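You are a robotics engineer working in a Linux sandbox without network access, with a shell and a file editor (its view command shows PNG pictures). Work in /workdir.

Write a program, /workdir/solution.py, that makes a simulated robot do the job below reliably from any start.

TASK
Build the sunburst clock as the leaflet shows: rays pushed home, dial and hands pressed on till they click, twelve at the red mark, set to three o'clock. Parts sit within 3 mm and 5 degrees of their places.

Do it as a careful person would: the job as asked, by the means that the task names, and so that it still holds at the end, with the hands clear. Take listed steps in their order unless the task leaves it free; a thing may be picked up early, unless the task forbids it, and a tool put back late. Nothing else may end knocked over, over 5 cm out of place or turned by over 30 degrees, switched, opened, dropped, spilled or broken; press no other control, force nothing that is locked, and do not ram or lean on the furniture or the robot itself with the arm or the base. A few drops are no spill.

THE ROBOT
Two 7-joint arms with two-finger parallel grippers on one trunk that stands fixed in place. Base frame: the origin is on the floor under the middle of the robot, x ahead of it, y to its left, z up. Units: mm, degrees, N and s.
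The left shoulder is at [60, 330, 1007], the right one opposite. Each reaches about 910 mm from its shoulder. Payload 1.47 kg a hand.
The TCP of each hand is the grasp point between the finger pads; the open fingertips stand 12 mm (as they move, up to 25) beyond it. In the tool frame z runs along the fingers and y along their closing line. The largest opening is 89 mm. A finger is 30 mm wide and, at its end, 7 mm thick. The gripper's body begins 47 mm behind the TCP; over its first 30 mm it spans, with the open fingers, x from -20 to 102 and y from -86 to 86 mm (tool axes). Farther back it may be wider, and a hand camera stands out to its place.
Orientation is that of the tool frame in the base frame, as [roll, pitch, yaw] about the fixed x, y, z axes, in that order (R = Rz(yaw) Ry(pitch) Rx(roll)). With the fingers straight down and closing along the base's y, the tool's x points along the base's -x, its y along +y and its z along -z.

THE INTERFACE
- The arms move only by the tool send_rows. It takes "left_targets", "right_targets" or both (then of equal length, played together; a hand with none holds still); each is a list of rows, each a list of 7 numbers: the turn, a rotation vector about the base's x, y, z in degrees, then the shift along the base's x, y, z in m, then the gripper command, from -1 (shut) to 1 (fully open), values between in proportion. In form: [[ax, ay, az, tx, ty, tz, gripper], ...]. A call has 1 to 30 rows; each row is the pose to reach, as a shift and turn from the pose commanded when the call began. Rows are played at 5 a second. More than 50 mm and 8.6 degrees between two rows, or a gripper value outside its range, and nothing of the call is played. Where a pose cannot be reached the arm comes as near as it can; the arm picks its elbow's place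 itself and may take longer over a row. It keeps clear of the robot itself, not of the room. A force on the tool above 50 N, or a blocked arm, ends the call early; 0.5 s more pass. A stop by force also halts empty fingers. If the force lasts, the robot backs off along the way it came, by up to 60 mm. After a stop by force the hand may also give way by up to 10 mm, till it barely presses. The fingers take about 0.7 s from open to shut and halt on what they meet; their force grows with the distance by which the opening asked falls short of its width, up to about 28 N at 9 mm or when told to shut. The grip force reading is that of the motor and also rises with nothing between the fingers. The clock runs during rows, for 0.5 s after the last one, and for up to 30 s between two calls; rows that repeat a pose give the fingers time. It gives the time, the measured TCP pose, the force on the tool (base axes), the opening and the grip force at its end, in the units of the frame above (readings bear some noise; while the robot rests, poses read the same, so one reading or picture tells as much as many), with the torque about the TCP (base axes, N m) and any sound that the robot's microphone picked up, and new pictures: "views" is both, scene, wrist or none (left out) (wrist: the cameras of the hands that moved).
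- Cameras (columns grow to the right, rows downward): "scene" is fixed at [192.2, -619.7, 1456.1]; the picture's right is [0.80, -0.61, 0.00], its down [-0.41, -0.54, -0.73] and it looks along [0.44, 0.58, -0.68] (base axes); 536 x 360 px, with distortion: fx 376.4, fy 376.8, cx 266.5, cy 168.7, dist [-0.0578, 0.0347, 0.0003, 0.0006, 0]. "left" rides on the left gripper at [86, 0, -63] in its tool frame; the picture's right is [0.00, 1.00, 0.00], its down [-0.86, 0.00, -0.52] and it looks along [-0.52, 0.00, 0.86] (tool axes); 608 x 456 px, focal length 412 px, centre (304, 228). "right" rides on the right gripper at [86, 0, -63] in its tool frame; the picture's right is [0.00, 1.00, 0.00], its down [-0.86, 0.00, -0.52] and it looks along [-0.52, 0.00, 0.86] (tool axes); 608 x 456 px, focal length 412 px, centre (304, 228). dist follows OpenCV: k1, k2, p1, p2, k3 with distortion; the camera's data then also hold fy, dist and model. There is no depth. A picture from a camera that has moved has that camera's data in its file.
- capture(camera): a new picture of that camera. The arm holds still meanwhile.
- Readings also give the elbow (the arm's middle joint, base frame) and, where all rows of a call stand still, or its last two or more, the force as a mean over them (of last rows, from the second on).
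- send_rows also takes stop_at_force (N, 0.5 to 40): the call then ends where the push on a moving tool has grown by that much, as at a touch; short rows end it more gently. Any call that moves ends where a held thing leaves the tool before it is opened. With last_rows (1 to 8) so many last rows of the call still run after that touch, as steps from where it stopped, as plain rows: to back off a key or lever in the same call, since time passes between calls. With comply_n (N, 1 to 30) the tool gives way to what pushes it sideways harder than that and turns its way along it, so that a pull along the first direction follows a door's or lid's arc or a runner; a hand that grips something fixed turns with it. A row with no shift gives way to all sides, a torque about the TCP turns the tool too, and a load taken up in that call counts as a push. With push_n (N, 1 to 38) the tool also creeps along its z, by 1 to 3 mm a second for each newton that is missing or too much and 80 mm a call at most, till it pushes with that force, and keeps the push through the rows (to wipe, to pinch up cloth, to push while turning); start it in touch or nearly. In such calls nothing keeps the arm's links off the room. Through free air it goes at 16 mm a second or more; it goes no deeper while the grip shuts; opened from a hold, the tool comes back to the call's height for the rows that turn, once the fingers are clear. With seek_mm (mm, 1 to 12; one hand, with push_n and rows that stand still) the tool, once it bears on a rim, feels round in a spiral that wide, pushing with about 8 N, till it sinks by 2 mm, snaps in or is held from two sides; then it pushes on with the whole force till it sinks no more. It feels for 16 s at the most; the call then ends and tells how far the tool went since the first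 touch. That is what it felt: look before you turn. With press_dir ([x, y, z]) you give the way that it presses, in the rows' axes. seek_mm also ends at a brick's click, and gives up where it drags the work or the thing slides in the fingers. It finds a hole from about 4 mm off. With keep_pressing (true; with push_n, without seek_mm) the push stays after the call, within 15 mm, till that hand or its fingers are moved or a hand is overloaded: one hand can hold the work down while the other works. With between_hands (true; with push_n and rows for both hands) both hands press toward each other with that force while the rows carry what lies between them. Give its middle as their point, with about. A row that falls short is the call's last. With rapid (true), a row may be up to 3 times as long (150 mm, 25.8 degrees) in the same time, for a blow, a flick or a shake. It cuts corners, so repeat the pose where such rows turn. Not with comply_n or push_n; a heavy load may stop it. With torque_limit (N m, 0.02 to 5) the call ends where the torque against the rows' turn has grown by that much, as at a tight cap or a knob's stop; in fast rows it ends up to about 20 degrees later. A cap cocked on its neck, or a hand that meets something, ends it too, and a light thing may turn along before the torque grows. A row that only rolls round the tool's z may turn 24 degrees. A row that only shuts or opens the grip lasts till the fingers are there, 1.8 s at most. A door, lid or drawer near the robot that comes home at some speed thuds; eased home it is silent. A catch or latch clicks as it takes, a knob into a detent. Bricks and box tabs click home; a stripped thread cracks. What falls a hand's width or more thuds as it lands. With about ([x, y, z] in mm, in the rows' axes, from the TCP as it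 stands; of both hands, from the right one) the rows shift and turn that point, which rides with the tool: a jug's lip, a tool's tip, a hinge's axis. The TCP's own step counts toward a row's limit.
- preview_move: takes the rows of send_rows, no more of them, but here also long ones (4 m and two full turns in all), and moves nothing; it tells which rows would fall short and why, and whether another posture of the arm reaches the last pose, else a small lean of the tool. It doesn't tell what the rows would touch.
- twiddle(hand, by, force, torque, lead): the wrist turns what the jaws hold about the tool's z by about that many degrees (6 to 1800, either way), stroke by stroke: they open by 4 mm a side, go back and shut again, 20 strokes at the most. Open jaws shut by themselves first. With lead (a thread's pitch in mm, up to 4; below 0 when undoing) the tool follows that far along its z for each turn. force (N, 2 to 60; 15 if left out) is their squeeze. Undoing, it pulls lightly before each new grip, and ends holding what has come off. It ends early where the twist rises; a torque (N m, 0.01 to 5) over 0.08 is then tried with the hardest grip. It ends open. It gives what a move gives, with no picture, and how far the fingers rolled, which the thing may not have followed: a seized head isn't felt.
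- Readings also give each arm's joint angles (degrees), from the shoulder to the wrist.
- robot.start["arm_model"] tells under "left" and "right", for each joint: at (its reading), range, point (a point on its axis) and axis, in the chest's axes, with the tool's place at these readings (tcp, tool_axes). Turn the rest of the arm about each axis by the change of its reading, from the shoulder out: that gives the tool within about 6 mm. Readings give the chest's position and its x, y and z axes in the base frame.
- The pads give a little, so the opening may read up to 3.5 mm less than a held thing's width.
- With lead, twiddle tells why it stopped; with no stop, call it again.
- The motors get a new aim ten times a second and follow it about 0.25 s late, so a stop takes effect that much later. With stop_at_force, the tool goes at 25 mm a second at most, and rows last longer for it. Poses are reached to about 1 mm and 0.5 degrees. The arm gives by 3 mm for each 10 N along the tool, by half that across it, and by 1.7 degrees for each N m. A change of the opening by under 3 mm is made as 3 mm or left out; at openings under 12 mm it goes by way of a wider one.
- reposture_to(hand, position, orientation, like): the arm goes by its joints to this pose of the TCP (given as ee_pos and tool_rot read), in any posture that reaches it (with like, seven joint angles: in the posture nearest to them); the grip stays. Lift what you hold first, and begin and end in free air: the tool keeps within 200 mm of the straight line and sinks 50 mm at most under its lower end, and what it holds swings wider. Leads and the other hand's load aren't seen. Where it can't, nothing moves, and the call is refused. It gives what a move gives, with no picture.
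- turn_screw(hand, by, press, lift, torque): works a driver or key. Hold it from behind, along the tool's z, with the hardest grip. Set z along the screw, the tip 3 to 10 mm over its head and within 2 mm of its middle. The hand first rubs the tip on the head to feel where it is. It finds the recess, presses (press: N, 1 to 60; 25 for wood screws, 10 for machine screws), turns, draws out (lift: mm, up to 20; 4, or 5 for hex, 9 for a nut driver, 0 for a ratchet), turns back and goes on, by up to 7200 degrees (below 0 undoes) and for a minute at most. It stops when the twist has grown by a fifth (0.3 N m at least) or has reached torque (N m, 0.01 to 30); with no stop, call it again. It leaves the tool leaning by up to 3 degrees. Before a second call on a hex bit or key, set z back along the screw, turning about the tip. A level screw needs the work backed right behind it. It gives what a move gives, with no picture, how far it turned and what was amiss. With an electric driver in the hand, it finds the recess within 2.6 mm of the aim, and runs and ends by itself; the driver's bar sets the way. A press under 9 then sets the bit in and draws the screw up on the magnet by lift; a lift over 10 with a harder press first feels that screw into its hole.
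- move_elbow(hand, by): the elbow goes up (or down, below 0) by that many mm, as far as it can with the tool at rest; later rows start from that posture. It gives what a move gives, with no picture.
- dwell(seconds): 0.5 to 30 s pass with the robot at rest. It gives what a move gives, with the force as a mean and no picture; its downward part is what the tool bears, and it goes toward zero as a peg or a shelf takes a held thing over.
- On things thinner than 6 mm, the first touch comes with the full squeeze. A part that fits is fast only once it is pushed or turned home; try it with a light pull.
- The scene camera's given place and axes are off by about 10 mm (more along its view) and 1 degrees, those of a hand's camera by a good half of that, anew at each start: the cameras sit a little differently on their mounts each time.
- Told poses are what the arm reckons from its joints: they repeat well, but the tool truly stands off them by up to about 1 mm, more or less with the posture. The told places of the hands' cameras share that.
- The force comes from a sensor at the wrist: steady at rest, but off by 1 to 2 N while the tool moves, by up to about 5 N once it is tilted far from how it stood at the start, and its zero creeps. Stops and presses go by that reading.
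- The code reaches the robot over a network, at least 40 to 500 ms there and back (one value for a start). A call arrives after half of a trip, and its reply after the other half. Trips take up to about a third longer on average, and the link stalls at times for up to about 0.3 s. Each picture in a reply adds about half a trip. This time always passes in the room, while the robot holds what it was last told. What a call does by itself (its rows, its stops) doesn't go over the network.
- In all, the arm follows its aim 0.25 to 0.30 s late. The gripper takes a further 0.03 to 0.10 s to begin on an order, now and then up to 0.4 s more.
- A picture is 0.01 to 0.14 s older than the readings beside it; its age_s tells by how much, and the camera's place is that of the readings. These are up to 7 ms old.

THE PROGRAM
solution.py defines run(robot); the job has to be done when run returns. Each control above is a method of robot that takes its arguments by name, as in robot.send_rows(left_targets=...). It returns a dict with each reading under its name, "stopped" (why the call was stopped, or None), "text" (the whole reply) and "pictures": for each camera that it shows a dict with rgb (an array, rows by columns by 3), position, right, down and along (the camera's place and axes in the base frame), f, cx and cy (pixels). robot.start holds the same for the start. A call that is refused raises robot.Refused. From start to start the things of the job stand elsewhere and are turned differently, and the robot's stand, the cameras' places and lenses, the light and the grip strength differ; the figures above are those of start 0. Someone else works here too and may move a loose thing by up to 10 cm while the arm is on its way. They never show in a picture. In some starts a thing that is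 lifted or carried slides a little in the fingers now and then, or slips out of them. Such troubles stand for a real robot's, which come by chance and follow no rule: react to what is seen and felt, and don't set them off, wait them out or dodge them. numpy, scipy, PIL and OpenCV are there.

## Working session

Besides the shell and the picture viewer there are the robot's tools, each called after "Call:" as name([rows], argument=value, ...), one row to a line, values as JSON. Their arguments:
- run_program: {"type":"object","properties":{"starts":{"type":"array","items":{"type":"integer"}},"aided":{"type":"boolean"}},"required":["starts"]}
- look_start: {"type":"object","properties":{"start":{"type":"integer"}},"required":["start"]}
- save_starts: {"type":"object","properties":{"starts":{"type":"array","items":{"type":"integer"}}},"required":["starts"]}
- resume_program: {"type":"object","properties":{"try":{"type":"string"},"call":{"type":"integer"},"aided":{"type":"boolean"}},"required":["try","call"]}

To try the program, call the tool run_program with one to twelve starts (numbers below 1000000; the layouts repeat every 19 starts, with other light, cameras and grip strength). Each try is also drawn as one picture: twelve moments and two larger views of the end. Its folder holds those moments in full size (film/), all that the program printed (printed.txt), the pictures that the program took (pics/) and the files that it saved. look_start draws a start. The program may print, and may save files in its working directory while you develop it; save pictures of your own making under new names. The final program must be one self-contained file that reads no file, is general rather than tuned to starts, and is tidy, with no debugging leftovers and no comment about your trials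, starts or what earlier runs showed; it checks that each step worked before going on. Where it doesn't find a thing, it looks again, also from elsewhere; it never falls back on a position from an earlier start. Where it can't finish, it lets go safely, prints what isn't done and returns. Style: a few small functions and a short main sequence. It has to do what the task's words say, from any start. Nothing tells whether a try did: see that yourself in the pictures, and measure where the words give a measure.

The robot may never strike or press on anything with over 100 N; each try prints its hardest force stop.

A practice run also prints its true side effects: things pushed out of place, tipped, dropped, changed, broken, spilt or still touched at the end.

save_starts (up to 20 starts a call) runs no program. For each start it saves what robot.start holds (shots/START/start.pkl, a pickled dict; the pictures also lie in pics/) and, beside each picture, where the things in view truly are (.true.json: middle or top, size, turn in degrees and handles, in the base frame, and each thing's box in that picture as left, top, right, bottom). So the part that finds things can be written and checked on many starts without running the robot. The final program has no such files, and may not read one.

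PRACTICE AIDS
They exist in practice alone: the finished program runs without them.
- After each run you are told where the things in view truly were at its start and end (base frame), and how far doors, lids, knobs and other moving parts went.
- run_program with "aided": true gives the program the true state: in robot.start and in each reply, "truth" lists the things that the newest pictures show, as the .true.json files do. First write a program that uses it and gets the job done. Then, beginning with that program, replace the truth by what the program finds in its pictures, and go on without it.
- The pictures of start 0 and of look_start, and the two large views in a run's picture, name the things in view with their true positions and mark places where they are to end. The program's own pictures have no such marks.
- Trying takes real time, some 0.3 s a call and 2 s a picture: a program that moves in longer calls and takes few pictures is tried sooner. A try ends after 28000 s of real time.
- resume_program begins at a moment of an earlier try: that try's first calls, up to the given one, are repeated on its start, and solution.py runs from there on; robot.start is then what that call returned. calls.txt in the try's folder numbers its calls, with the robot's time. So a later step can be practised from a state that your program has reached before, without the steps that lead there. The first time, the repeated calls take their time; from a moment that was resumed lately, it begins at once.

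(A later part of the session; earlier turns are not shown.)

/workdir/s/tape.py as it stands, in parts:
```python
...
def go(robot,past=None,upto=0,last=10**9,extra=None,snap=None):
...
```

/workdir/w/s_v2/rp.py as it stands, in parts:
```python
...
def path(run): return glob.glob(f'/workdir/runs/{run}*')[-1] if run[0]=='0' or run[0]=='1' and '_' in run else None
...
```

```bash
cd /workdir; cat s/e_handling.py s/f_rays.py
```

```text
# ---------------------------------------------------------------- handling

CARRY = 70      # height over the table at which parts travel


def lowest(tool, gap, normal=UP):
    """Level of the fingers' lowest corner, along a normal."""
    x, y, z = normal @ tool.axes
    return normal @ tool.place + fingertip(gap) * z - 15 * abs(x) - (gap / 2 + 7) * abs(y)


def across_flats(dial, heading):
    """The heading nearest to the given one at which the jaws meet two flats of the dial's eight-sided knob."""
    return heading + wrap(dial.heading + 22.5 - heading, 45)


def grip_axes(arm, kind, part):
    """The most upright way to hold a part that the arm can reach, with the camera well off the table."""
    outward = arm.outward(part.place)
    heading = across_flats(part, outward) if kind is DIAL else part.heading
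    frame = part.axes if kind is WALNUT else turn(tilt_of(part.axes[:, 2])) @ spin(heading)
    options = [(abs(pitch) + 2.5 * abs(roll) + flip / 20 + max(abs(wrap(heading + flip - outward)) - 145, 0),
                frame @ turn([roll, 0, 0]) @ turn([0, pitch, 0]) @ tool_axes(flip))
               for pitch, roll, flip in product(range(-48, 49, 3), range(-27, 28, 3), (0, 180))]
    for _, axes in sorted(options, key=lambda option: option[0]):
        if axes[2, 0] > -0.25 and arm.reaches(part.place, axes[:, 2]):
            return axes
    raise Setback(f"the {kind.name} is out of reach")


def grip_pose(job, kind, part, axes):
    """Where the tool grips a part: between the fingertips, toward their low corner if they lean."""
    normal = UP if kind.lying else part.axes[:, 2]
    floor = max(job.table, part.place[2] - kind.under) if kind.lying else normal @ part.place
    corner = -10 * np.clip(normal @ axes[:, 0] / 0.42, -1, 1)
    tool = Pose(part([0, 0, kind.grip]) - axes @ [corner, 0, fingertip(kind.width) - 4.5], axes)
    deepest = min(lowest(tool, gap, normal) for gap in (kind.width, kind.opening))
    clearance = 0.4 if kind is ROD else 1.2
    return tool.shifted(max(0, floor + clearance - deepest) * normal)


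def close_on(arm, kind, tool):
    """Comes down round a part and grips it."""
    arm.opening = kind.opening
    if arm.feel(tool) > 6:
        raise Setback(f"the fingers met something on the way to the {kind.name}")
    if arm.readings["stopped"] and kind is not ROD:
        arm.ease(arm.pose.shifted(0.7 * UP))
    arm.grip(kind)


def draw_aside(job, arm, rod, axes, shift):
    """Comes down round a rod, leaning away from the mat, and draws it off the mat's edge. Gives its new pose."""
    away = unit(shift)
    leaning = grip_pose(job, ROD, rod, turn(13 * np.cross(UP, away)) @ axes).shifted(1.5 * away)
    arm.go(leaning.nudged([0, 0, -25, 0, 0, 0]))
    arm.feel(leaning.shifted(1.2 * UP))
    arm.ease(arm.pose.shifted(shift - 1.5 * away + 0.5 * UP))
    return rod.shifted(shift)


def pick_up(job, arm, kind, view, part):
    """Takes a second, closer look at a part, grips and lifts it. Gives its pose in the tool's frame."""
    arm.opening = WIDE_OPEN if kind is DIAL else kind.opening
    for doubt in ((8, 8, 8, *np.array(kind.doubt[3:]) + [1, 5, 0]), (3, 3, 3, 3, 3, 2)):
        tool = grip_pose(job, kind, part, grip_axes(arm, kind, part))
        arm.go(tool.nudged([0, 0, -45, 0, 0, 0]))
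        part, before = expect([view, arm.view()], kind, part, doubt), part
        if np.linalg.norm(part.place - before.place) < 12:
            break
    part.place[2] = max(part.place[2], job.table + kind.lying)
    axes = grip_axes(arm, kind, part)
    shift = mat_beside(job, view, part) if kind is ROD and part.place[2] < job.table + 9 else 0
    if abs(shift) > 2:
        part = draw_aside(job, arm, part, axes, shift * along(part.heading + 90))
    close_on(arm, kind, grip_pose(job, kind, part, axes))
    arm.source = arm.pose
    held = arm.pose.inverse() @ part
    held.place[1] = 0
    arm.go(arm.pose.shifted(max(20, job.table + CARRY - part.place[2]) * UP))
    return held


def bring_over(job, arm, tool):
    """Carries what the hand holds to just over a pose of the tool."""
    arm.go(Pose(at_height(tool.place, max(arm.tcp[2], tool.place[2] + 20)), tool.axes))
    arm.go(tool.shifted(20 * UP))
    if arm.gap < 5:
        raise Setback("the part has slipped from the fingers")


def lay_down(job, arm, kind, held, pose):
    """Lays a ray on the table, with the jaws level."""
    x = unit(held.axes[:, 0] * [1, 0, 1])
    y = np.array([0, np.sign(held.axes[1, 1]), 0])
    tool = pose @ Pose(held.place, np.c_[x, y, np.cross(x, y)]).inverse()
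    tool = tool.shifted(max(0.5, job.table + 1 - lowest(tool, kind.width)) * UP)
    bring_over(job, arm, tool)
    arm.feel(tool)
    withdraw(job, arm, kind)


def withdraw(job, arm, kind):
    arm.jaws(kind.opening)
    arm.rise(job.table + 130)


def let_go(job, arm):
    """Puts back or sets down whatever the hand holds, opens it and takes it out of the way."""
    def lift():
        arm.move(arm.pose.shifted(max(0, job.table + 130 - arm.tcp[2]) * UP))

    if arm.opening == 0:
        arm.steady_force()
        if arm.gap > 3:
            if arm.source:
                lift()
                arm.move(Pose(at_height(arm.source.place, arm.tcp[2]), arm.source.axes))
                arm.move(arm.source.shifted(20 * UP))
            arm.feel(arm.pose.shifted((job.table - lowest(arm.pose, arm.gap)) * UP))
        arm.jaws(min(arm.gap + 14, WIDE_OPEN))
    lift()
    arm.park()


def grip_spindle(job, arm, toward, camera_side):
    axes = tool_axes(camera_side, 20, toward)
    offset = 10.5 * UP - 22 * axes[:, 2]
    arm.opening = WIDE_OPEN
    arm.go(Pose(job.clock.place + offset + 75 * UP, axes))
    job.clock = level(job, expect([arm.view()], DRUM, job.clock, (6, 6, 0.3, 0.1, 0.1, 4)))
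    arm.opening = DRUM.opening
    arm.go(Pose(job.clock.place + offset + 30 * UP, axes))
    close_on(arm, DRUM, Pose(job.clock.place + offset, axes))


def turn_clock(job, arm, angle):
    """Lifts the clock by its spindle and sets it down on the work spot, turned by that angle or a part of it."""
    angle /= np.ceil(abs(angle) / 75 + 1e-6)
    toward = arm.outward(job.clock.place) - angle / 2
    grip_spindle(job, arm, toward, toward)
    shift, offset = at_height(job.spot - job.clock.place, 0), arm.tcp - job.clock.place
    lift = UP * (7 if np.linalg.norm(shift) < 12 else 20)
    parts = np.linspace(0, 1, int(max(abs(angle) / 5, np.linalg.norm(shift) / 15)) + 2)
    path = [(0, 0.5), *((t, 1) for t in parts), (1, 1), (1, 0.6), (1, 0.3), (1, 0.1), (1, 0), (1, 0)]
    if not arm.play([(angle * t * UP, spin(angle * t) @ offset - offset + shift * t + lift * up) for t, up in path]):
        raise Setback("the clock did not turn freely")
    job.clock = Pose(job.clock.place + shift, spin(job.clock.heading + angle))
    job.nudged.clear()
    withdraw(job, arm, DRUM)

# ---------------------------------------------------------------- the rays

SOCKET_HEIGHT = 11
DRUM_WALL = 60
TENON = 24
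DROOP = np.array([0, 0, -1.3, 0, 2.0, 0])       # of a ray in its socket
SOCKETS = {WALNUT: range(0, 360, 60), ROD: range(30, 360, 60)}     # counted from the red mark


def in_socket(job, kind, socket, out=0.0):
    """Pose of a ray in line with a socket, so far short of home."""
    heading = job.clock.heading + socket
    return Pose(at_height(job.clock.place + (kind.home + out) * along(heading), job.table + SOCKET_HEIGHT), spin(heading))


def inspect(job, view, kind):
    """Tells for each socket that holds a ray how far that is short of home."""
    view.hide(job.clock(ring(62, 4, 32)[:, :3]))
    state = {}
    for socket in SOCKETS[kind]:
        fits = [locate([view], kind, in_socket(job, kind, socket, out).nudged(DROOP), (4, 1.5, 0.3, 0.3, 0.3, 1), 1)
                for out in (0, 13)]
        ray, home = max(fits, key=lambda pose: pose.score), in_socket(job, kind, socket)
        out, aside, _ = home.local(ray.place)
        in_line = abs(aside) < 4 and abs(wrap(ray.heading - home.heading)) < 6
        if ray.score > (0.35 if socket in job.filled else 0.55) and in_line and -5 < out < TENON - 3:
            state[socket] = out
    return state


def fetch_ray(job, arm, kind, socket):
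    """Brings the nearest loose ray and lays it on the table before a socket."""
    def loose(_, ray):
        tenon_end = ray([DRUM_WALL - TENON - kind.home, 0, 0])
        seated = any(overlaps(in_socket(job, kind, other), ray) for other in job.filled)
        return apart(tenon_end, job.clock.place) > DRUM_WALL - 3 and not seated

    held = pick_up(job, arm, kind, *find(job, arm, kind, wanted=loose))
    before = in_socket(job, kind, socket, TENON + 11)
    ray = Pose(at_height(before.place, job.table + kind.lying), before.axes @ turn([0, -kind.sag, 0]))
    lay_down(job, arm, kind, held, ray)
    return ray


def hold_both(job, arm, kind, ray):
    """The other hand takes the spindle, this one the ray, upright. Gives the ray's pose in the tool's frame."""
    arm.opening = WIDE_OPEN
    arm.go(Pose(ray.place + 150 * UP, tool_axes(ray.heading)))
    grip_spindle(job, arm.partner, ray.heading, ray.heading + 180)
    view = arm.view()
    job.clock = level(job, expect([view], DRUM, job.clock, (3, 3, 0.3, 0.1, 0.1, 2)))
    ray = expect([view], kind, ray, (9, 9, 0.3, 0.3, 0.3, 8))
    tool = grip_pose(job, kind, ray, tool_axes(ray.heading))
    arm.opening = kind.opening
    arm.go(tool.shifted(25 * UP))
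    close_on(arm, kind, tool)
    held = arm.pose.inverse() @ ray
    held.place[1] = 0
    return held


def start_tenon(job, arm, kind, socket, held):
    """Lines the ray up with the socket and feels its tenon in. Gives the ray's pose in the tool's frame."""
    mouth, before = (in_socket(job, kind, socket, TENON + gap) for gap in (3, 9))
    arm.ease(arm.pose.shifted((SOCKET_HEIGHT - kind.lying) * UP))
    arm.ease(before @ held.inverse())
    view = arm.view()
    held = view.tool.inverse() @ expect([view], kind, view.tool @ held, (1, 1.5, 0.1, 0.1, 0.1, 4))
    offsets = 1.3 * np.array([(0, 0, 0), (0, 0, 1), (0, 0, -1), (0, 1, 0), (0, -1, 0), (0, 0, 2), (0, 0, -2)])
    if not arm.probe(mouth @ held.inverse(), -9 * mouth.axes[:, 0], offsets @ mouth.axes.T):
        arm.ease(before @ held.inverse())
        raise Setback(f"the {kind.name} does not enter its socket")
    job.filled.add(socket)
    return held


def push_home(job, arm, kind, socket, held):
    """Slides the ray in, then both hands press toward each other and relax."""
    home = in_socket(job, kind, socket)
    inward = -home.axes[:, 0]
    arm.ease(arm.pose.shifted((home.local(arm.pose(held.place))[0] - 1) * inward))
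    for stroke in ((2, 4, 6, 6, 6), (-2, -4, -5, -5)):
        against = arm.partner.rows([(np.zeros(3), -inward * way) for way in stroke])
        if not arm.play([(np.zeros(3), inward * way) for way in stroke], **against):
            raise Setback("the push was stopped")


def fit_ray(job, arm, kind, socket):
    held = hold_both(job, arm, kind, fetch_ray(job, arm, kind, socket))
    push_home(job, arm, kind, socket, start_tenon(job, arm, kind, socket, held))
    job.nudged.clear()
    withdraw(job, arm, kind)
    withdraw(job, arm.partner, DRUM)


def nudge_ray(job, kind, socket, out):
    """Pushes a ray that has worked its way out home again. The clock's weight holds against it."""
    ray = in_socket(job, kind, socket, out).nudged(DROOP)
    arm = job.nearer_arm(ray.place)
    outward = arm.outward(ray.place)
    heading = outward + wrap(ray.heading - outward, 180)
    ways = [tool_axes(heading, lean, heading) for lean in range(0, 40, 5)]
    tool = grip_pose(job, kind, ray, next((way for way in ways if arm.reaches(ray.place, way[:, 2])), ways[-1]))
    arm.opening = kind.opening
    arm.go(tool.shifted(80 * UP))
    arm.go(tool.shifted(25 * UP))
    close_on(arm, kind, tool)
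    arm.ease(arm.pose.shifted(-(out + 1.5) * along(ray.heading)))
    job.nudged.add(socket)
    withdraw(job, arm, kind)


def all_home(job, states, limit):
    """True if no ray sticks out by more than the limit; else the worst is pushed again."""
    proud = [(kind, socket, out) for kind, state in states.items() for socket, out in state.items()
             if out > (max(limit, 2.3) if socket in job.nudged else limit)]
    if proud:
        nudge_ray(job, *max(proud, key=lambda ray: ray[2]))
    return not proud


def next_socket(job, kind, empty):
    """The empty socket that takes the least turning. The heavy rods must keep the clock in balance."""
    def cost(socket):
        pull = sum(along(other) for other in SOCKETS[kind] if other == socket or other not in empty)
        lopsided = kind is ROD and np.linalg.norm(pull) > 1.5
        return abs(wrap(job.lanes[kind] - socket - job.clock.heading - 2)) + 180 * lopsided

    return min(empty, key=cost)


def fit_rays(job, arm, kind):
    """One step toward six rays of a kind that are home. True once they are."""
    arm.partner.park()
    view = see_drum(job, arm)
    states = {other: inspect(job, view, other) for other in (WALNUT, ROD)}
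    job.filled = {*states[WALNUT], *states[ROD]}
    if kind is ROD and len(states[WALNUT]) < 6:
        arm.park()
        arm, kind = arm.partner, WALNUT
    empty = [socket for socket in SOCKETS[kind] if socket not in job.filled]
    if not all_home(job, states, 3.5 if empty else 1.3):
        return False
    if empty:
        socket = next_socket(job, kind, empty)
        angle = wrap(job.lanes[kind] - socket - job.clock.heading)
        if abs(angle) > 6 or apart(job.clock.place, job.spot) > 6:
            turn_clock(job, arm, angle)
        else:
            fit_ray(job, arm, kind, socket)
    return not empty
```

```bash
cd /workdir; cat s/g_face.py s/z_main.py; cat solution.py
```

```text
# ---------------------------------------------------------------- dial and hands

STEPS = {DIAL: 14.5, HOUR: 22.5, MINUTE: 28.5}      # over the drum: where each one's stage of the spindle ends
POINTING = {DIAL: 0, HOUR: -90, MINUTE: 0}          # from the red mark, at three o'clock


def on_spindle(job, kind, heading):
    return Pose(job.clock.place + kind.home * UP, spin(heading))


def see_face(job, arm):
    """Finds the clock with its dial on; the rays tell where the hidden mark is. Gives a view and the dial."""
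    def showing(angle):
        rays = [in_socket(job, WALNUT, socket + angle).nudged(DROOP) for socket in SOCKETS[WALNUT]]
        return np.mean([view.agreement(WALNUT, ray) for ray in rays])

    view, dial = find(job, arm, DIAL, [job.clock.place], height=370)
    job.clock.place[:2] = dial.place[:2]
    dial = expect([view], DIAL, on_spindle(job, DIAL, dial.heading), (2, 2, 0.5, 0.2, 0.2, 1))
    job.clock.place[:2] = dial.place[:2]
    view.hide(job.clock(ring(68, 6, 32)[:, :3]))
    turned_by = max(np.arange(-30, 30, 0.5), key=showing)
    if showing(turned_by) < 0.35:
        raise Setback("the rays do not show round the dial")
    job.clock.axes = spin(job.clock.heading + turned_by)
    return view, dial


def put_on(job, arm, kind, held, dial=None):
    """Lowers the part in the hand over the spindle, nearly to its seat."""
    heading = job.clock.heading + POINTING[kind]
    if kind is DIAL:
        heading = arm.outward(job.clock.place) - heading_of(held.inverse().axes[:, 0])

    def tool(height):
        return Pose(job.clock.place + height * UP, spin(heading)) @ held.inverse()

    above, entered = STEPS[MINUTE] + (6 if kind is DIAL else 4), STEPS[kind] - 2.7
    bring_over(job, arm, tool(above))
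    for _ in range(2):
        view = arm.view()
        held = view.tool.inverse() @ expect([view], kind, view.tool @ held, (3, 3, 1, 2, 3, 8))
        if dial:
            dial = expect([view], DIAL, dial, (3, 3, 0.3, 0.1, 0.1, 2))
            job.clock.place[:2] = dial.place[:2]
        arm.ease(tool(above))
    offsets = [radius * along(a) for radius, count in ((0, 1), (1, 6), (2, 12)) for a in np.arange(count) * 360 / count]
    job.sounds.clear()
    if not arm.probe(tool(above), (entered - above) * UP, offsets):
        raise Setback(f"the {kind.name} does not slide onto the spindle")
    job.placed.append(kind)
    arm.source = None
    job.nudged.clear()
    arm.ease(arm.pose.shifted((kind.home + (1.5 if kind is DIAL else 2.5) - entered) * UP))


def press(job, arm, limit, twist=0.0):
    """Presses straight down until it clicks or the force is reached, twists if asked, and eases off."""
    start, idle, heard = arm.tcp, arm.steady_force(), len(job.sounds)
    force, sent = np.zeros(3), np.zeros(3)
    slant = UP + 0.27 * along(arm.outward(start))       # the arm gives way in this direction
    while force[2] < limit and start[2] - arm.tcp[2] < 6 and sent[2] > -45 and not has_click(job.sounds[heard:]):
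        step = at_height(0.3 * force, 0) - min(3.5, 1 + (limit - force[2]) / 3) * slant
        if not arm.play([(np.zeros(3), step * t) for t in (0.5, 1, 1, 1)]):
            raise Setback("the press was stopped")
        sent, force = sent + step, arm.read("wrist_force") - idle
    if twist:
        arm.play([(twist * t * UP, np.zeros(3)) for t in np.linspace(0, 1, int(abs(twist) / 4) + 3)])
    arm.play([(np.zeros(3), (arm.tcp - start - sent) * t) for t in (0.3, 0.6, 1, 1)])


def grip_hub(job, arm, kind, part, camera_side):
    """Takes a part that sits on the spindle, from straight above."""
    tool = grip_pose(job, kind, part, tool_axes(camera_side))
    arm.opening = kind.opening
    arm.go(tool.shifted(35 * UP))
    close_on(arm, kind, tool)


def press_top(job, arm, kind, part):
    """Presses on a hand's hub with the fingertips."""
    arm.jaws(7 if kind is HOUR else 2)
    tool = Pose(part.place + (fingertip(arm.opening) + 9) * UP, tool_axes(part.heading))
    arm.go(tool.shifted(15 * UP))
    arm.feel(tool)
    press(job, arm, 38)


def set_right(job, arm, kind, part):
    """Turns a part on the spindle to where it must point and presses it on. True if nothing was left to do."""
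    error, clicked = wrap(job.clock.heading + POINTING[kind] - part.heading), job.clicked(kind)
    if clicked and abs(error) < 3:
        return True
    if kind is not DIAL and abs(error) < 3:
        press_top(job, arm, kind, part)
    else:
        midway = arm.outward(part.place) - error / 2
        grip_hub(job, arm, kind, part, across_flats(part, midway) if kind is DIAL else midway + wrap(part.heading - midway, 180))
        if clicked:
            press(job, arm, 18, twist=error)
        else:
            arm.play([(error * t * UP, np.zeros(3)) for t in np.linspace(0, 1, int(abs(error) / 8) + 3)])
            if abs(error) < 10:
                press(job, arm, 38 if kind is DIAL else 18)
    withdraw(job, arm, kind)
    return False


def fit_dial(job):
    """One step toward a dial that is pressed on with its twelve at the red mark. True once it is."""
    if DIAL in job.placed:
        arm = job.nearer_arm(job.clock.place)
        return set_right(job, arm, DIAL, see_face(job, arm)[1])
    arm = job.right
    with suppress(Setback):
        see_drum(job, arm)
    put_on(job, arm, DIAL, pick_up(job, arm, DIAL, *find(job, arm, DIAL)))
    withdraw(job, arm, DIAL)
    return False


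def see_hand(job, arm, kind):
    """Finds a hand that sits on the spindle."""
    view = arm.look_down(job.clock.place, 220)
    tried = [on_spindle(job, kind, job.clock.heading + POINTING[kind] + angle) for angle in range(-60, 61, 3)]
    guess = max(tried, key=lambda pose: view.agreement(kind, pose, DARK))
    return expect([view], kind, guess, (1, 1, 0.3, 0.2, 0.2, 3))


def fit_hand(job, kind):
    """One step toward a hand that is pressed on and shows three o'clock. True once it is."""
    def fits(view, pose):
        brass = view.colour(pose(ring(5.3, 8, 12)[:, :3]), YELLOW) > 0.2
        return brass == (kind is MINUTE) and apart(pose.place, job.clock.place) > 5

    arm = job.left
    dial = see_face(job, arm)[1]
    if kind in job.placed:
        return set_right(job, arm, kind, see_hand(job, arm, kind))
    put_on(job, arm, kind, pick_up(job, arm, kind, *find(job, arm, kind, wanted=fits, height=220)), dial)
    press(job, arm, 18)
    withdraw(job, arm, kind)
    return False


def check_over(job):
    """A last look at the rays and both hands. True if nothing had to be put right."""
    arm = job.nearer_arm(job.clock.place)
    view = see_face(job, arm)[0]
    states = {kind: inspect(job, view, kind) for kind in SOCKETS}
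    if sum(map(len, states.values())) < 12:
        raise Setback("a ray is missing")
    return all_home(job, states, 2.0) and all(set_right(job, arm, kind, see_hand(job, arm, kind)) for kind in (HOUR, MINUTE))

# ---------------------------------------------------------------- the job


def get_ready(job):
    """Calibrates both cameras and picks the place to work at."""
    for arm in (job.right, job.left):
        if not arm.mount.any():
            arm.partner.park()
            job.table = (calibrate(job, arm) + job.table) / 2 if arm.partner.mount.any() else calibrate(job, arm)
    choose_spot(job, *survey(job))
    return True


def persist(job, step, rounds):
    """Repeats a step until it reports that it is done; after a setback the hands let go first."""
    setbacks = 0
    for _ in range(rounds):
        try:
            if step():
                return True
        except (Setback, job.left.robot.Refused) as setback:
            print("Trying again:", setback)
            for arm in sorted((job.left, job.right), key=lambda arm: arm.tcp[2]):
                let_go(job, arm)
            setbacks += 1
            if setbacks == 10:
                break
    return False


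def run(robot):
    job = Job(robot)
    steps = [("finding the drum", lambda: get_ready(job), 5),
             ("walnut rays", lambda: fit_rays(job, job.left, WALNUT), 40),
             ("brass rods", lambda: fit_rays(job, job.right, ROD), 50),
             ("dial", lambda: fit_dial(job), 12),
             ("hour hand", lambda: fit_hand(job, HOUR), 10),
             ("minute hand", lambda: fit_hand(job, MINUTE), 10),
             ("last check", lambda: check_over(job), 8)]
    while steps and persist(job, *steps[0][1:]):
        steps.pop(0)
        job.left.park()
        job.right.park()
    for arm in (job.left, job.right):
        let_go(job, arm)
    print("Not done: " + ", ".join(step[0] for step in steps) if steps else "The clock is built.")
import sys
sys.path.insert(0,'/workdir/s')
import tape
def run(robot):
    t=robot.start.get('truth') or []
    n=sorted([x['centre'] for x in t if x['name']=='brass rod' and x['centre'][2]<748])
    tape.go(robot,extra=open('/workdir/s/rods_test.txt').read()+f"TODO={n}\n")
```

```bash
cd /workdir; grep -n -B6 -A3 "did not get" runs/027_start17/log.txt | cut -c1-190 | head -30; cat > solution.py <<'E'
import sys
sys.path.insert(0,'/workdir/s')
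import tape
def run(robot):
    tape.go(robot)
E
nproc; free -g | head -2; df -h /workdir | tail -1
```

```text
7-  14 find brass rod  <[ 503.1 -361.1  733. ] h-90.6 t[-1.1  0.1] s0.97> err [ 1.1  0.2 -4. ] 0.4
8-    16 see brass rod <[ 502.8 -359.8  736.1] h-90.6 t[-3.5  0.3] s0.90> moved [-1.2 -0.3  3.1] err [-0.2 -0.1 -0.9] 0.4
9-  19 draw_aside [-8.   0.1 -0. ] tcp [ 490.3 -359.8  762.5] f [1.  0.2 1.4]
10-  21 close_on right brass rod gap 12.0 off [-0.4 -0.3 -0.6] tilt [-3.8  0. ] j [ 17  17 -19 136   4  27  86]
11-held <[-1.8  0.  19.9] h-0.1 t[-0.2 -0.3] s0.00>
12-    23 ! stopped in row 7 (right hand): the held thing left the tool; the commanded  thud 
13:Trying again: the right hand did not get where it was sent
14-    24 force [0. 0. 0.] tcp [ 519.  -136.7  829.1] | other [-0.4  0.8 -0.1] [590.  450.6 950.1]
15-  29 find brass rod  <[ 814.1 -264.6  737.1] h45.3 t[-1.1  1.2] s0.92> err [ 0.7 -0.5 -8.9] 0.3
16-    31 see brass rod <[ 813.5 -264.7  743.5] h44.7 t[-5.9  5.8] s0.82> moved [-0.7  0.3  6.4] err [ 0.2 -0.2 -2.5] -0.3
2
               total        used        free      shared  buff/cache   available
Mem:               3           0           3           0           0           3
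/dev/vda        252G  3.8G   78G   5% /
```

Call:
run_program(starts=[3,8,10,11,15,17], aided=true)

```text
start 3: the program ran to its end; ended at 1970 s after 996 calls; force stops 0; side effects: none; picture: runs/028_start3/film.png
truly, at the start (base frame, mm): clock drum middle [708.0, -60.0, 756.0], turned -171.0 degrees; walnut ray middle [613.0, 214.0, 752.0], turned -93.0 degrees; brass rod middle [590.0, -424.0, 750.0], turned -90.0 degrees; walnut ray middle [659.0, 212.0, 752.0], turned -93.0 degrees; brass rod middle [625.0, -424.0, 750.0], turned -90.0 degrees; walnut ray middle [705.0, 209.0, 752.0], turned -93.0 degrees; brass rod middle [660.0, -424.0, 750.0], turned -90.0 degrees; walnut ray middle [751.0, 207.0, 752.0], turned -93.0 degrees; brass rod middle [605.0, -543.0, 737.0], turned -161.0 degrees; walnut ray middle [797.0, 205.0, 752.0], turned -93.0 degrees; brass rod middle [551.0, -376.0, 737.0], turned 85.0 degrees; walnut ray middle [843.0, 202.0, 752.0], turned -93.0 degrees; brass rod middle [726.0, -536.0, 737.0], turned -2.0 degrees; clock dial middle [885.0, -453.0, 755.0], turned 108.0 degrees; short hour hand middle [679.0, 315.0, 742.0], turned -3.0 degrees; long minute hand middle [798.0, 309.0, 743.0], turned -93.0 degrees
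truly, at the end (base frame, mm): clock drum middle [618.0, -66.0, 756.0], turned -136.0 degrees; walnut ray middle [649.0, 36.0, 739.0], turned 73.0 degrees; brass rod middle [551.0, -132.0, 740.0], turned -136.0 degrees; walnut ray middle [721.0, -41.0, 739.0], turned 13.0 degrees; brass rod middle [594.0, 26.0, 740.0], turned 106.0 degrees; walnut ray middle [692.0, -143.0, 739.0], turned -47.0 degrees; brass rod middle [685.0, 1.0, 740.0], turned 46.0 degrees; walnut ray middle [588.0, -168.0, 740.0], turned -107.0 degrees; brass rod middle [524.0, -39.0, 737.0], turned 164.0 degrees; walnut ray middle [516.0, -93.0, 739.0], turned -165.0 degrees; brass rod middle [709.0, -91.0, 740.0], turned -14.0 degrees; walnut ray middle [544.0, 10.0, 738.0], turned 134.0 degrees; brass rod middle [640.0, -158.0, 740.0], turned -78.0 degrees; clock dial middle [618.0, -66.0, 761.0], turned -136.0 degrees; short hour hand middle [607.0, -77.0, 773.0], turned -136.0 degrees; long minute hand middle [635.0, -84.0, 782.0], turned -136.0 degrees
Trying again: the fingers missed the drum
The clock is built.
calls 996 cpu 125

start 8: the program ran to its end; ended at 1882 s after 925 calls; force stops 0; side effects: none; picture: runs/028_start8/film.png
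truly, at the start (base frame, mm): clock drum middle [617.0, 5.0, 756.0], turned 51.0 degrees; walnut ray middle [570.0, 320.0, 752.0], turned -92.0 degrees; brass rod middle [540.0, -270.0, 750.0], turned -91.0 degrees; walnut ray middle [616.0, 319.0, 752.0], turned -92.0 degrees; brass rod middle [575.0, -271.0, 750.0], turned -91.0 degrees; walnut ray middle [662.0, 317.0, 752.0], turned -92.0 degrees; brass rod middle [629.0, -367.0, 743.0], turned 77.0 degrees; walnut ray middle [708.0, 316.0, 752.0], turned -92.0 degrees; brass rod middle [672.0, -148.0, 737.0], turned -177.0 degrees; walnut ray middle [754.0, 314.0, 752.0], turned -92.0 degrees; brass rod middle [865.0, -168.0, 737.0], turned -24.0 degrees; walnut ray middle [800.0, 312.0, 752.0], turned -92.0 degrees; brass rod middle [715.0, -274.0, 750.0], turned -91.0 degrees; clock dial middle [830.0, -347.0, 749.0], turned -144.0 degrees; short hour hand middle [634.0, 422.0, 742.0], turned -2.0 degrees; long minute hand middle [753.0, 418.0, 743.0], turned -92.0 degrees
truly, at the end (base frame, mm): walnut ray middle [624.0, 142.0, 740.0], turned 76.0 degrees; brass rod middle [534.0, -30.0, 740.0], turned -133.0 degrees; walnut ray middle [701.0, 69.0, 738.0], turned 16.0 degrees; brass rod middle [505.0, 59.0, 739.0], turned 167.0 degrees; walnut ray middle [677.0, -34.0, 738.0], turned -43.0 degrees; brass rod middle [570.0, 128.0, 740.0], turned 107.0 degrees; walnut ray middle [575.0, -65.0, 740.0], turned -104.0 degrees; brass rod middle [691.0, 17.0, 740.0], turned -13.0 degrees; walnut ray middle [497.0, 8.0, 738.0], turned -163.0 degrees; brass rod middle [629.0, -51.0, 740.0], turned -70.0 degrees; walnut ray middle [521.0, 111.0, 739.0], turned 137.0 degrees; brass rod middle [663.0, 109.0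, 740.0], turned 47.0 degrees; clock dial middle [599.0, 39.0, 761.0], turned 47.0 degrees; short hour hand middle [609.0, 50.0, 773.0], turned 47.0 degrees; long minute hand middle [581.0, 55.0, 782.0], turned 47.0 degrees; ray rest middle [685.0, 342.0, 739.0], turned -92.0 degrees
Trying again: the minute hand is not where it was
Trying again: the minute hand is not where it was
Trying again: the minute hand is not where it was
Trying again: the minute hand is not where it was
The clock is built.
calls 925 cpu 112

start 10: the program ran to its end; ended at 1584 s after 842 calls; force stops 0; side effects: none; picture: runs/028_start10/film.png
truly, at the start (base frame, mm): clock drum middle [624.0, -48.0, 756.0], turned -153.0 degrees; walnut ray middle [569.0, 304.0, 752.0], turned -88.0 degrees; brass rod middle [486.0, -339.0, 737.0], turned -94.0 degrees; walnut ray middle [615.0, 305.0, 752.0], turned -88.0 degrees; brass rod middle [564.0, -316.0, 750.0], turned -84.0 degrees; walnut ray middle [661.0, 307.0, 752.0], turned -88.0 degrees; brass rod middle [599.0, -312.0, 750.0], turned -84.0 degrees; walnut ray middle [707.0, 309.0, 752.0], turned -88.0 degrees; brass rod middle [633.0, -309.0, 750.0], turned -84.0 degrees; walnut ray middle [753.0, 310.0, 752.0], turned -88.0 degrees; brass rod middle [668.0, -305.0, 750.0], turned -84.0 degrees; walnut ray middle [799.0, 312.0, 752.0], turned -88.0 degrees; brass rod middle [734.0, -185.0, 737.0], turned -1.0 degrees; clock dial middle [845.0, -324.0, 752.0], turned 157.0 degrees; short hour hand middle [626.0, 410.0, 742.0], turned 2.0 degrees; long minute hand middle [745.0, 414.0, 743.0], turned -88.0 degrees
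truly, at the end (base frame, mm): walnut ray middle [631.0, 100.0, 740.0], turned 73.0 degrees; brass rod middle [693.0, -26.0, 740.0], turned -14.0 degrees; walnut ray middle [704.0, 24.0, 738.0], turned 14.0 degrees; brass rod middle [510.0, 25.0, 738.0], turned 162.0 degrees; walnut ray middle [675.0, -78.0, 739.0], turned -46.0 degrees; brass rod middle [577.0, 89.0, 740.0], turned 105.0 degrees; walnut ray middle [573.0, -105.0, 740.0], turned -106.0 degrees; brass rod middle [668.0, 66.0, 740.0], turned 47.0 degrees; walnut ray middle [498.0, -28.0, 738.0], turned -167.0 degrees; brass rod middle [625.0, -94.0, 740.0], turned -75.0 degrees; walnut ray middle [526.0, 73.0, 738.0], turned 135.0 degrees; brass rod middle [533.0, -68.0, 740.0], turned -137.0 degrees; clock dial middle [601.0, -2.0, 761.0], turned -136.0 degrees; short hour hand middle [590.0, -13.0, 773.0], turned -135.0 degrees; long minute hand middle [619.0, -20.0, 782.0], turned -135.0 degrees; ray rest middle [683.0, 334.0, 739.0], turned -88.0 degrees
The clock is built.
calls 842 cpu 108

start 11: the program ran to its end; ended at 1124 s after 540 calls; force stops 0; side effects: none; picture: runs/028_start11/film.png
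truly, at the start (base frame, mm): clock drum middle [722.0, -54.0, 756.0], turned 77.0 degrees; walnut ray middle [559.0, 173.0, 752.0], turned -95.0 degrees; brass rod middle [523.0, -370.0, 746.0], turned 68.0 degrees; walnut ray middle [605.0, 169.0, 752.0], turned -95.0 degrees; brass rod middle [649.0, -342.0, 737.0], turned -179.0 degrees; walnut ray middle [651.0, 165.0, 752.0], turned -95.0 degrees; brass rod middle [610.0, -424.0, 750.0], turned -90.0 degrees; walnut ray middle [697.0, 161.0, 752.0], turned -95.0 degrees; brass rod middle [645.0, -424.0, 750.0], turned -90.0 degrees; walnut ray middle [743.0, 157.0, 752.0], turned -95.0 degrees; brass rod middle [588.0, -524.0, 737.0], turned -172.0 degrees; walnut ray middle [789.0, 153.0, 752.0], turned -95.0 degrees; brass rod middle [738.0, -386.0, 745.0], turned 6.0 degrees; clock dial middle [864.0, -507.0, 746.0], turned 35.0 degrees; short hour hand middle [629.0, 271.0, 742.0], turned -5.0 degrees; long minute hand middle [747.0, 261.0, 743.0], turned -95.0 degrees
truly, at the end (base frame, mm): clock drum middle [599.0, -108.0, 756.0], turned 25.0 degrees; walnut ray middle [705.0, -119.0, 738.0], turned -6.0 degrees; brass rod middle [523.0, -370.0, 746.0], turned 68.0 degrees; walnut ray middle [646.0, -204.0, 738.0], turned -64.0 degrees; brass rod middle [649.0, -342.0, 737.0], turned -179.0 degrees; walnut ray middle [790.0, -49.0, 734.0], turned 75.0 degrees; brass rod middle [610.0, -424.0, 750.0], turned -90.0 degrees; walnut ray middle [539.0, -196.0, 740.0], turned -124.0 degrees; brass rod middle [645.0, -424.0, 750.0], turned -90.0 degrees; walnut ray middle [494.0, -99.0, 738.0], turned 175.0 degrees; brass rod middle [588.0, -524.0, 737.0], turned -172.0 degrees; brass rod middle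 [738.0, -386.0, 745.0], turned 6.0 degrees; clock dial middle [864.0, -507.0, 746.0], turned 35.0 degrees; short hour hand middle [629.0, 271.0, 742.0], turned -5.0 degrees; rod rest middle [700.0, -430.0, 741.0], turned -90.0 degrees; yellow t-shirt middle [725.0, 670.0, 732.0], its own corners (two of the hem, then the upper outer ends) [[520.0, 519.0, 732.0], [520.0, 820.0, 733.0], [826.0, 900.0, 733.0], [826.0, 439.0, 733.0]], the middle of its top edge [905.0, 670.0, 732.0], 100% lying open
Trying again: the fingers missed the walnut ray
Trying again: the walnut ray is out of reach
Trying again: the walnut ray is out of reach
Trying again: the walnut ray is out of reach
Trying again: the walnut ray is out of reach
Trying again: the walnut ray is out of reach
Not done: walnut rays, brass rods, dial, hour hand, minute hand, last check
calls 540 cpu 105

start 15: the program ran to its end; ended at 1021 s after 488 calls; force stops 0; side effects: none; picture: runs/028_start15/film.png
truly, at the start (base frame, mm): clock drum middle [727.0, -103.0, 756.0], turned 112.0 degrees; walnut ray middle [559.0, 173.0, 752.0], turned -94.0 degrees; brass rod middle [505.0, -405.0, 741.0], turned 110.0 degrees; walnut ray middle [605.0, 170.0, 752.0], turned -94.0 degrees; brass rod middle [572.0, -391.0, 750.0], turned -93.0 degrees; walnut ray middle [650.0, 167.0, 752.0], turned -94.0 degrees; brass rod middle [607.0, -393.0, 750.0], turned -93.0 degrees; walnut ray middle [696.0, 164.0, 752.0], turned -94.0 degrees; brass rod middle [602.0, -474.0, 745.0], turned 174.0 degrees; walnut ray middle [742.0, 161.0, 752.0], turned -94.0 degrees; brass rod middle [677.0, -397.0, 750.0], turned -93.0 degrees; walnut ray middle [788.0, 158.0, 752.0], turned -94.0 degrees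; brass rod middle [712.0, -399.0, 750.0], turned -93.0 degrees; clock dial middle [821.0, -419.0, 755.0], turned 94.0 degrees; short hour hand middle [626.0, 273.0, 742.0], turned -4.0 degrees; long minute hand middle [744.0, 265.0, 743.0], turned -94.0 degrees
truly, at the end (base frame, mm): clock drum middle [596.0, -104.0, 756.0], turned 31.0 degrees; walnut ray middle [703.0, -104.0, 738.0], turned -1.0 degrees; brass rod middle [505.0, -405.0, 741.0], turned 110.0 degrees; walnut ray middle [839.0, -6.0, 734.0], turned 109.0 degrees; brass rod middle [572.0, -391.0, 750.0], turned -93.0 degrees; walnut ray middle [650.0, -196.0, 738.0], turned -59.0 degrees; brass rod middle [607.0, -393.0, 750.0], turned -93.0 degrees; walnut ray middle [544.0, -196.0, 740.0], turned -120.0 degrees; brass rod middle [602.0, -474.0, 745.0], turned 174.0 degrees; walnut ray middle [490.0, -104.0, 738.0], turned -180.0 degrees; brass rod middle [677.0, -397.0, 750.0], turned -93.0 degrees; walnut ray middle [543.0, -12.0, 739.0], turned 120.0 degrees; brass rod middle [712.0, -399.0, 750.0], turned -93.0 degrees; clock dial middle [821.0, -419.0, 755.0], turned 94.0 degrees; short hour hand middle [626.0, 273.0, 742.0], turned -4.0 degrees; long minute hand middle [744.0, 265.0, 743.0], turned -94.0 degrees
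Trying again: the fingers missed the walnut ray
Trying again: the fingers missed the walnut ray
Trying again: the fingers missed the walnut ray
Trying again: row 1 steps farther than a row can; nothing moved
Trying again: the fingers missed the walnut ray
Trying again: the fingers missed the walnut ray
Not done: walnut rays, brass rods, dial, hour hand, minute hand, last check
calls 487 cpu 79

start 17: the program ran to its end; ended at 608 s after 316 calls; force stops 0; side effects: none; picture: runs/028_start17/film.png
truly, at the start (base frame, mm): clock drum middle [611.0, 32.0, 756.0], turned 102.0 degrees; walnut ray middle [563.0, 310.0, 752.0], turned -96.0 degrees; brass rod middle [540.0, -324.0, 750.0], turned -90.0 degrees; walnut ray middle [608.0, 305.0, 752.0], turned -96.0 degrees; brass rod middle [575.0, -324.0, 750.0], turned -90.0 degrees; walnut ray middle [654.0, 301.0, 752.0], turned -96.0 degrees; brass rod middle [809.0, -269.0, 746.0], turned 45.0 degrees; walnut ray middle [700.0, 296.0, 752.0], turned -96.0 degrees; brass rod middle [645.0, -324.0, 750.0], turned -90.0 degrees; walnut ray middle [746.0, 291.0, 752.0], turned -96.0 degrees; brass rod middle [503.0, -354.0, 737.0], turned -91.0 degrees; walnut ray middle [791.0, 286.0, 752.0], turned -96.0 degrees; brass rod middle [715.0, -324.0, 750.0], turned -90.0 degrees; clock dial middle [834.0, -411.0, 747.0], turned -172.0 degrees; short hour hand middle [634.0, 407.0, 742.0], turned -6.0 degrees; long minute hand middle [752.0, 395.0, 743.0], turned -96.0 degrees
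truly, at the end (base frame, mm): clock drum middle [601.0, 0.0, 756.0], turned -135.0 degrees; walnut ray middle [498.0, -26.0, 738.0], turned -166.0 degrees; brass rod middle [540.0, -324.0, 750.0], turned -90.0 degrees; walnut ray middle [526.0, 76.0, 739.0], turned 134.0 degrees; brass rod middle [575.0, -324.0, 750.0], turned -90.0 degrees; walnut ray middle [644.0, 195.0, 734.0], turned 2.0 degrees; brass rod middle [809.0, -269.0, 746.0], turned 45.0 degrees; walnut ray middle [700.0, 296.0, 752.0], turned -96.0 degrees; brass rod middle [645.0, -324.0, 750.0], turned -90.0 degrees; walnut ray middle [746.0, 291.0, 752.0], turned -96.0 degrees; brass rod middle [503.0, -354.0, 737.0], turned -91.0 degrees; walnut ray middle [791.0, 286.0, 752.0], turned -96.0 degrees; brass rod middle [715.0, -324.0, 750.0], turned -90.0 degrees; clock dial middle [834.0, -411.0, 747.0], turned -172.0 degrees; long minute hand middle [752.0, 395.0, 743.0], turned -96.0 degrees; ray rest middle [680.0, 324.0, 739.0], turned -96.0 degrees
Trying again: the fingers missed the walnut ray
Trying again: the fingers missed the walnut ray
Trying again: the fingers missed the walnut ray
Trying again: the fingers missed the walnut ray
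Trying again: the fingers missed the walnut ray
Trying again: the fingers missed the walnut ray
Not done: walnut rays, brass rods, dial, hour hand, minute hand, last check
calls 316 cpu 57
```

```bash
cd /workdir; for s in 17 15 11; do echo == $s; grep -n -m1 -B14 -A16 "Trying" runs/028_start$s/log.txt | cut -c1-175; done
```

```text
== 17
11-    24 see drum <[604.4  34.  759.5] h-167.5 t[ 0.3 -0.2] s0.97> moved [-1.2 -4.3  2.6] err [ 6.  -3.3  5.5] 0.5
12-    24 see drum <[604.5  33.8 760.5] h-167.4 t[-0.1  0.1] s0.97> moved [-1.3 -4.   3.6] err [ 6.  -3.1  6.5] 0.6
13-  24 calibrate left table 730.1 mount [2.85, -1.65, 8.64, 0.05, 0.12, -0.2]
14-  38 find drum  <[611.   32.1 751.8] h-167.6 t[-0.  0.] s0.96> err [ 0.  -0.1 -2.2] 0.4
15-    38 see drum <[611.   32.1 754.4] h-167.6 t[-0. -0.] s0.96> moved [-0.1  0.  -0.1] err [-0.1 -0.1  0.4] 0.4
16-  38 choose_spot [600.   0.   0.] walnut ray:75 brass rod:-75
17-  41 find drum  <[610.5  32.  752. ] h-167.7 t[-0.  0.] s0.96> err [ 0.5 -0.1 -2. ] 0.3
18-    41 see drum <[610.6  32.  754.4] h-167.6 t[ 0. -0.] s0.96> moved [-0.1 -0.  -0.1] err [ 0.4 -0.1  0.4] 0.4
19-  41 inspect  | true 
20-  41 inspect  | true 
21-41 turn_clock  left 2.6
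22-    43 see drum <[610.8  32.5 754.3] h-167.7 t[-0. -0.] s0.97> moved [-0.3 -0.4 -0.1] err [ 0.1 -0.5  0.3] 0.3
23-  46 close_on left drum gap 9.6 off [0.4 0.7 0.3] tilt [ -9.8 -17. ] j [ 18  33  10 112 -14  17   8]
24-    47 ! stopped in row 7 (left hand): the held thing left the tool; the commanded p  
25:Trying again: the clock did not turn freely
26-    48 force [ 0.2  0.6 -0.8] tcp [593.7   3.7 799.1] | other [ 0.1 -0.1  0.2] [ 589.7 -450.   950.1]
27-  54 find drum  <[605.7  16.2 752.2] h-159.9 t[-0.  0.] s0.97> err [ 0.5  0.6 -1.8] 0.1
28-    54 see drum <[605.8  16.4 754.4] h-159.8 t[ 0. -0.] s0.97> moved [-0.2 -0.1 -0.1] err [0.4 0.5 0.4] 0.2
29-  54 inspect  | true 
30-  54 inspect  | true 
31-54 turn_clock  left -5.2
32-    56 see drum <[606.   17.2 754.3] h-159.7 t[-0. -0.] s0.97> moved [-0.4 -0.8 -0.1] err [-0.1 -0.2  0.3] 0.3
33-  59 close_on left drum gap 9.6 off [ 0.6 -0.2  0.3] tilt [ -9.6 -17.7] j [ 12  35  18 110 -29  18  24]
34-  64 find drum  <[599.6  -0.3 752. ] h-164.9 t[0. 0.] s0.97> err [ 0.5  0.2 -2. ] 0.1
35-    64 see drum <[599.7  -0.3 754.4] h-164.9 t[ 0. -0.] s0.97> moved [-0.1  0.  -0.1] err [0.4 0.2 0.4] 0.1
36-  64 inspect  | true 
37-  64 inspect  | true 
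38-64 fit_ray  left walnut ray 240
39-64 fetch_ray  left walnut ray 240
40-  68 find walnut ray  <[563.4 318.7 751. ] h-96.1 t[-0.6 -0. ] s0.88> err [-0.6 -0.5 -1. ] -0.1
41-    70 see walnut ray <[563.6 318.8 752.1] h-96.2 t[-0.  -0.3] s0.89> moved [-0.2  0.2  1.1] err [-0.8 -0.3  0.1] -0.2
== 15
53-  108 find drum  <[ 597.  -103.6  752.6] h-120.2 t[0. 0.] s0.97> err [-0.8  0.6 -1.4] -0.2
54-    108 see drum <[ 596.9 -103.6  754.4] h-120.2 t[0. 0.] s0.97> moved [ 0.  -0.  -0.1] err [-0.8  0.6  0.4] -0.2
55-  108 inspect 240:-0.5 | true 240:0.2
56-  108 inspect  | true 
57-108 fit_ray  left walnut ray 180
58-108 fetch_ray  left walnut ray 180
59-  112 find walnut ray  <[605.6 178.6 752.3] h-93.7 t[-0.8  0.1] s0.86> err [-0.7  0.   0.3] 0.3
60-    114 see walnut ray <[605.6 178.4 752.4] h-93.7 t[0.6 0.4] s0.87> moved [ 0.3 -0.   0.1] err [-0.4 -0.   0.4] 0.3
61-  116 close_on left walnut ray gap 23.9 off [-0.1  0.1  0.6] tilt [0.7 0.7] j [ 17  34  -1 104   0  43 -78]
62-122 hold_both  left walnut ray <[663.8  11.4 734.9] h59.8 t[0. 0.] s0.00>
63-    125 see drum <[ 595.8 -104.   754.2] h-120.1 t[-0.  0.] s0.94> moved [ 0.9 -0.8 -0.2] err [ 0.1 -0.2  0.2] -0.1
64-  128 close_on right drum gap 9.9 off [0.1 0.  0.3] tilt [ 17.4 -10.3] j [ -4  30  24 119   6  19 131]
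65-    129 see drum <[ 596.1 -103.9  754.4] h-120.1 t[ 0. -0.] s0.92> moved [-0.2  0.2 -0. ] err [-0.1  0.   0.4] -0.1
66-    129 see walnut ray <[663.5  12.6 735. ] h59.3 t[-0.  0.] s0.88> moved [0.9 0.8 0.1] err [ 0.7 -0.2  1. ] -0.7
67:Trying again: the fingers missed the walnut ray
68-    133 force [-0.6  0.   0.2] tcp [663.8  12.7 758. ] | other [-0.7 -0.2  0.5] [ 592.1 -110.5  785.9]
69-    137 force [-1.5 -0.5  0.6] tcp [ 592.  -110.6  785.9] | other [-0.7  0.1 -0.2] [591.2 449.4 951. ]
70-    138 ! stopped in row 2 (right hand): the force on the tool changed by as much as   
71-  143 find drum  <[ 596.7 -103.4  752.5] h-120.3 t[0. 0.] s0.98> err [-0.8  0.3 -1.5] -0.3
72-    143 see drum <[ 596.7 -103.4  754.4] h-120.2 t[0. 0.] s0.97> moved [ 0.  -0.  -0.1] err [-0.8  0.3  0.4] -0.2
73-  143 inspect 240:-0.4 | true 240:-0.3
74-  143 inspect  | true 
75-143 fit_ray  left walnut ray 180
76-143 fetch_ray  left walnut ray 180
77-  147 find walnut ray  <[728.2  -3.4 742.8] h65.8 t[ 0.7 -0.2] s0.75> err [ 2.4 -0.6  8.8] -0.2
78-    149 see walnut ray <[727.4  -4.6 735.3] h65.4 t[-0.4 -0.2] s0.90> moved [-1.6  0.2 -7.4] err [ 0.9 -0.3  1.3] -0.6
79-    151 ! stopped in row 1 (left hand): the held thing left the tool; the commanded p  
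80-Trying again: the fingers missed the walnut ray
81-    152 force [-0.5  0.2  0. ] tcp [723.4  -2.8 760.2] | other [-0.4  0.2  0.4] [ 590.  -449.6  949.9]
82-  158 find drum  <[ 596.9 -103.9  752.7] h-120.3 t[0. 0.] s0.97> err [-0.5  0.7 -1.3] -0.3
83-    158 see drum <[ 596.9 -103.9  754.4] h-120.3 t[0. 0.] s0.97> moved [ 0.  -0.  -0.1] err [-0.5  0.7  0.4] -0.3
== 11
82-  153 find drum  <[ 595.9 -103.9  752. ] h-65.2 t[0. 0.] s0.97> err [-0.1 -0.1 -2. ] -0.2
83-    153 see drum <[ 595.9 -103.9  754.4] h-65.2 t[0. 0.] s0.97> moved [-0.1  0.  -0.1] err [-0.2 -0.   0.4] -0.2
84-  153 inspect 180:-0.3 240:-0.8 | true 180:0.5 240:-0.4
85-  153 inspect  | true 
86-153 fit_ray  left walnut ray 120
87-153 fetch_ray  left walnut ray 120
88-  157 find walnut ray  <[651.6 173.1 750.9] h-94.9 t[-1.4  0.2] s0.88> err [-0.1 -0.1 -1.1] 0.1
89-    159 see walnut ray <[651.7 173.2 752.6] h-95.0 t[-0.2 -0.3] s0.87> moved [-0.1  0.1  1.7] err [-0.3  0.   0.6] 0.0
90-  161 close_on left walnut ray gap 23.9 off [ 0.3 -0.3  0.5] tilt [-0.4 -0.4] j [  7  41   9  92  -8  47 -75]
91-167 hold_both  left walnut ray <[672.7   4.7 735. ] h54.8 t[0. 0.] s0.00>
92-    170 see drum <[ 597.  -103.5  754.4] h-65.4 t[-0.  0.] s0.94> moved [ 0.1  1.1 -0.1] err [-0.   1.1  0.4] -0.4
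93-  173 close_on right drum gap 9.9 off [ 1.   0.5 -0.1] tilt [ 16.5 -11.7] j [ 27  28  -6 117  38  22 114]
94-    174 see drum <[ 596.5 -103.9  754.5] h-65.4 t[ 0. -0.] s0.92> moved [ 0.2 -0.6  0. ] err [0.1 0.5 0.5] -0.4
95-    174 see walnut ray <[672.3   6.2 734.9] h54.7 t[ 0. -0.] s0.92> moved [ 1.   1.1 -0. ] err [0.6 0.5 0.9] -0.3
96:Trying again: the fingers missed the walnut ray
97-    178 force [-0.1  0.   0.2] tcp [671.7   5.8 757.5] | other [ 0.2 -0.1  0. ] [ 593.5 -109.1  785.5]
98-    182 force [ 0.4 -0.4  0.2] tcp [ 593.5 -109.1  785.5] | other [-0.2 -0.2  0. ] [590.2 449.6 950.3]
99-    183 ! stopped in row 2 (right hand): the force on the tool changed by as much as   
100-  188 find drum  <[ 596.  -104.3  752. ] h-65.2 t[0. 0.] s0.97> err [-0.2 -1.  -2. ] -0.2
101-    188 see drum <[ 596.  -104.2  754.4] h-65.3 t[0. 0.] s0.97> moved [-0.1  0.1 -0.1] err [-0.3 -1.   0.4] -0.3
102-  188 inspect 180:2.3 240:-0.7 | true 180:0.5 240:0.6
103-  188 inspect  | true 
104-188 fit_ray  left walnut ray 120
105-188 fetch_ray  left walnut ray 120
106-  192 find walnut ray  <[697.2 168.9 751.2] h-94.9 t[-0.2  0.1] s0.89> err [ 0.2 -0.5 -0.8] 0.1
107-    194 see walnut ray <[697.3 169.2 752.2] h-94.9 t[-0.1 -0.3] s0.88> moved [-0.3  0.1  1. ] err [-0.2 -0.4  0.2] 0.1
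108-  196 close_on left walnut ray gap 23.9 off [ 0.  -0.4  0.6] tilt [-0.1 -0.5] j [  7  50  11  76 -10  54 -76]
109-202 hold_both  left walnut ray <[672.8   4.4 735. ] h54.7 t[0. 0.] s0.00>
110-    205 see drum <[ 597.4 -103.6  754.5] h-65.5 t[ 0. -0.] s0.94> moved [0.1 1.5 0. ] err [-0.2  0.6  0.5] -0.5
111-  208 close_on right drum gap 9.9 off [0.3 0.8 0.1] tilt [ 16.3 -11.3] j [ 26  28  -5 117  36  22 116]
112-    209 see drum <[ 596.3 -104.   754.5] h-65.3 t[0. 0.] s0.91> moved [-0.1 -1.1  0. ] err [0.1 0.3 0.5] -0.3
```

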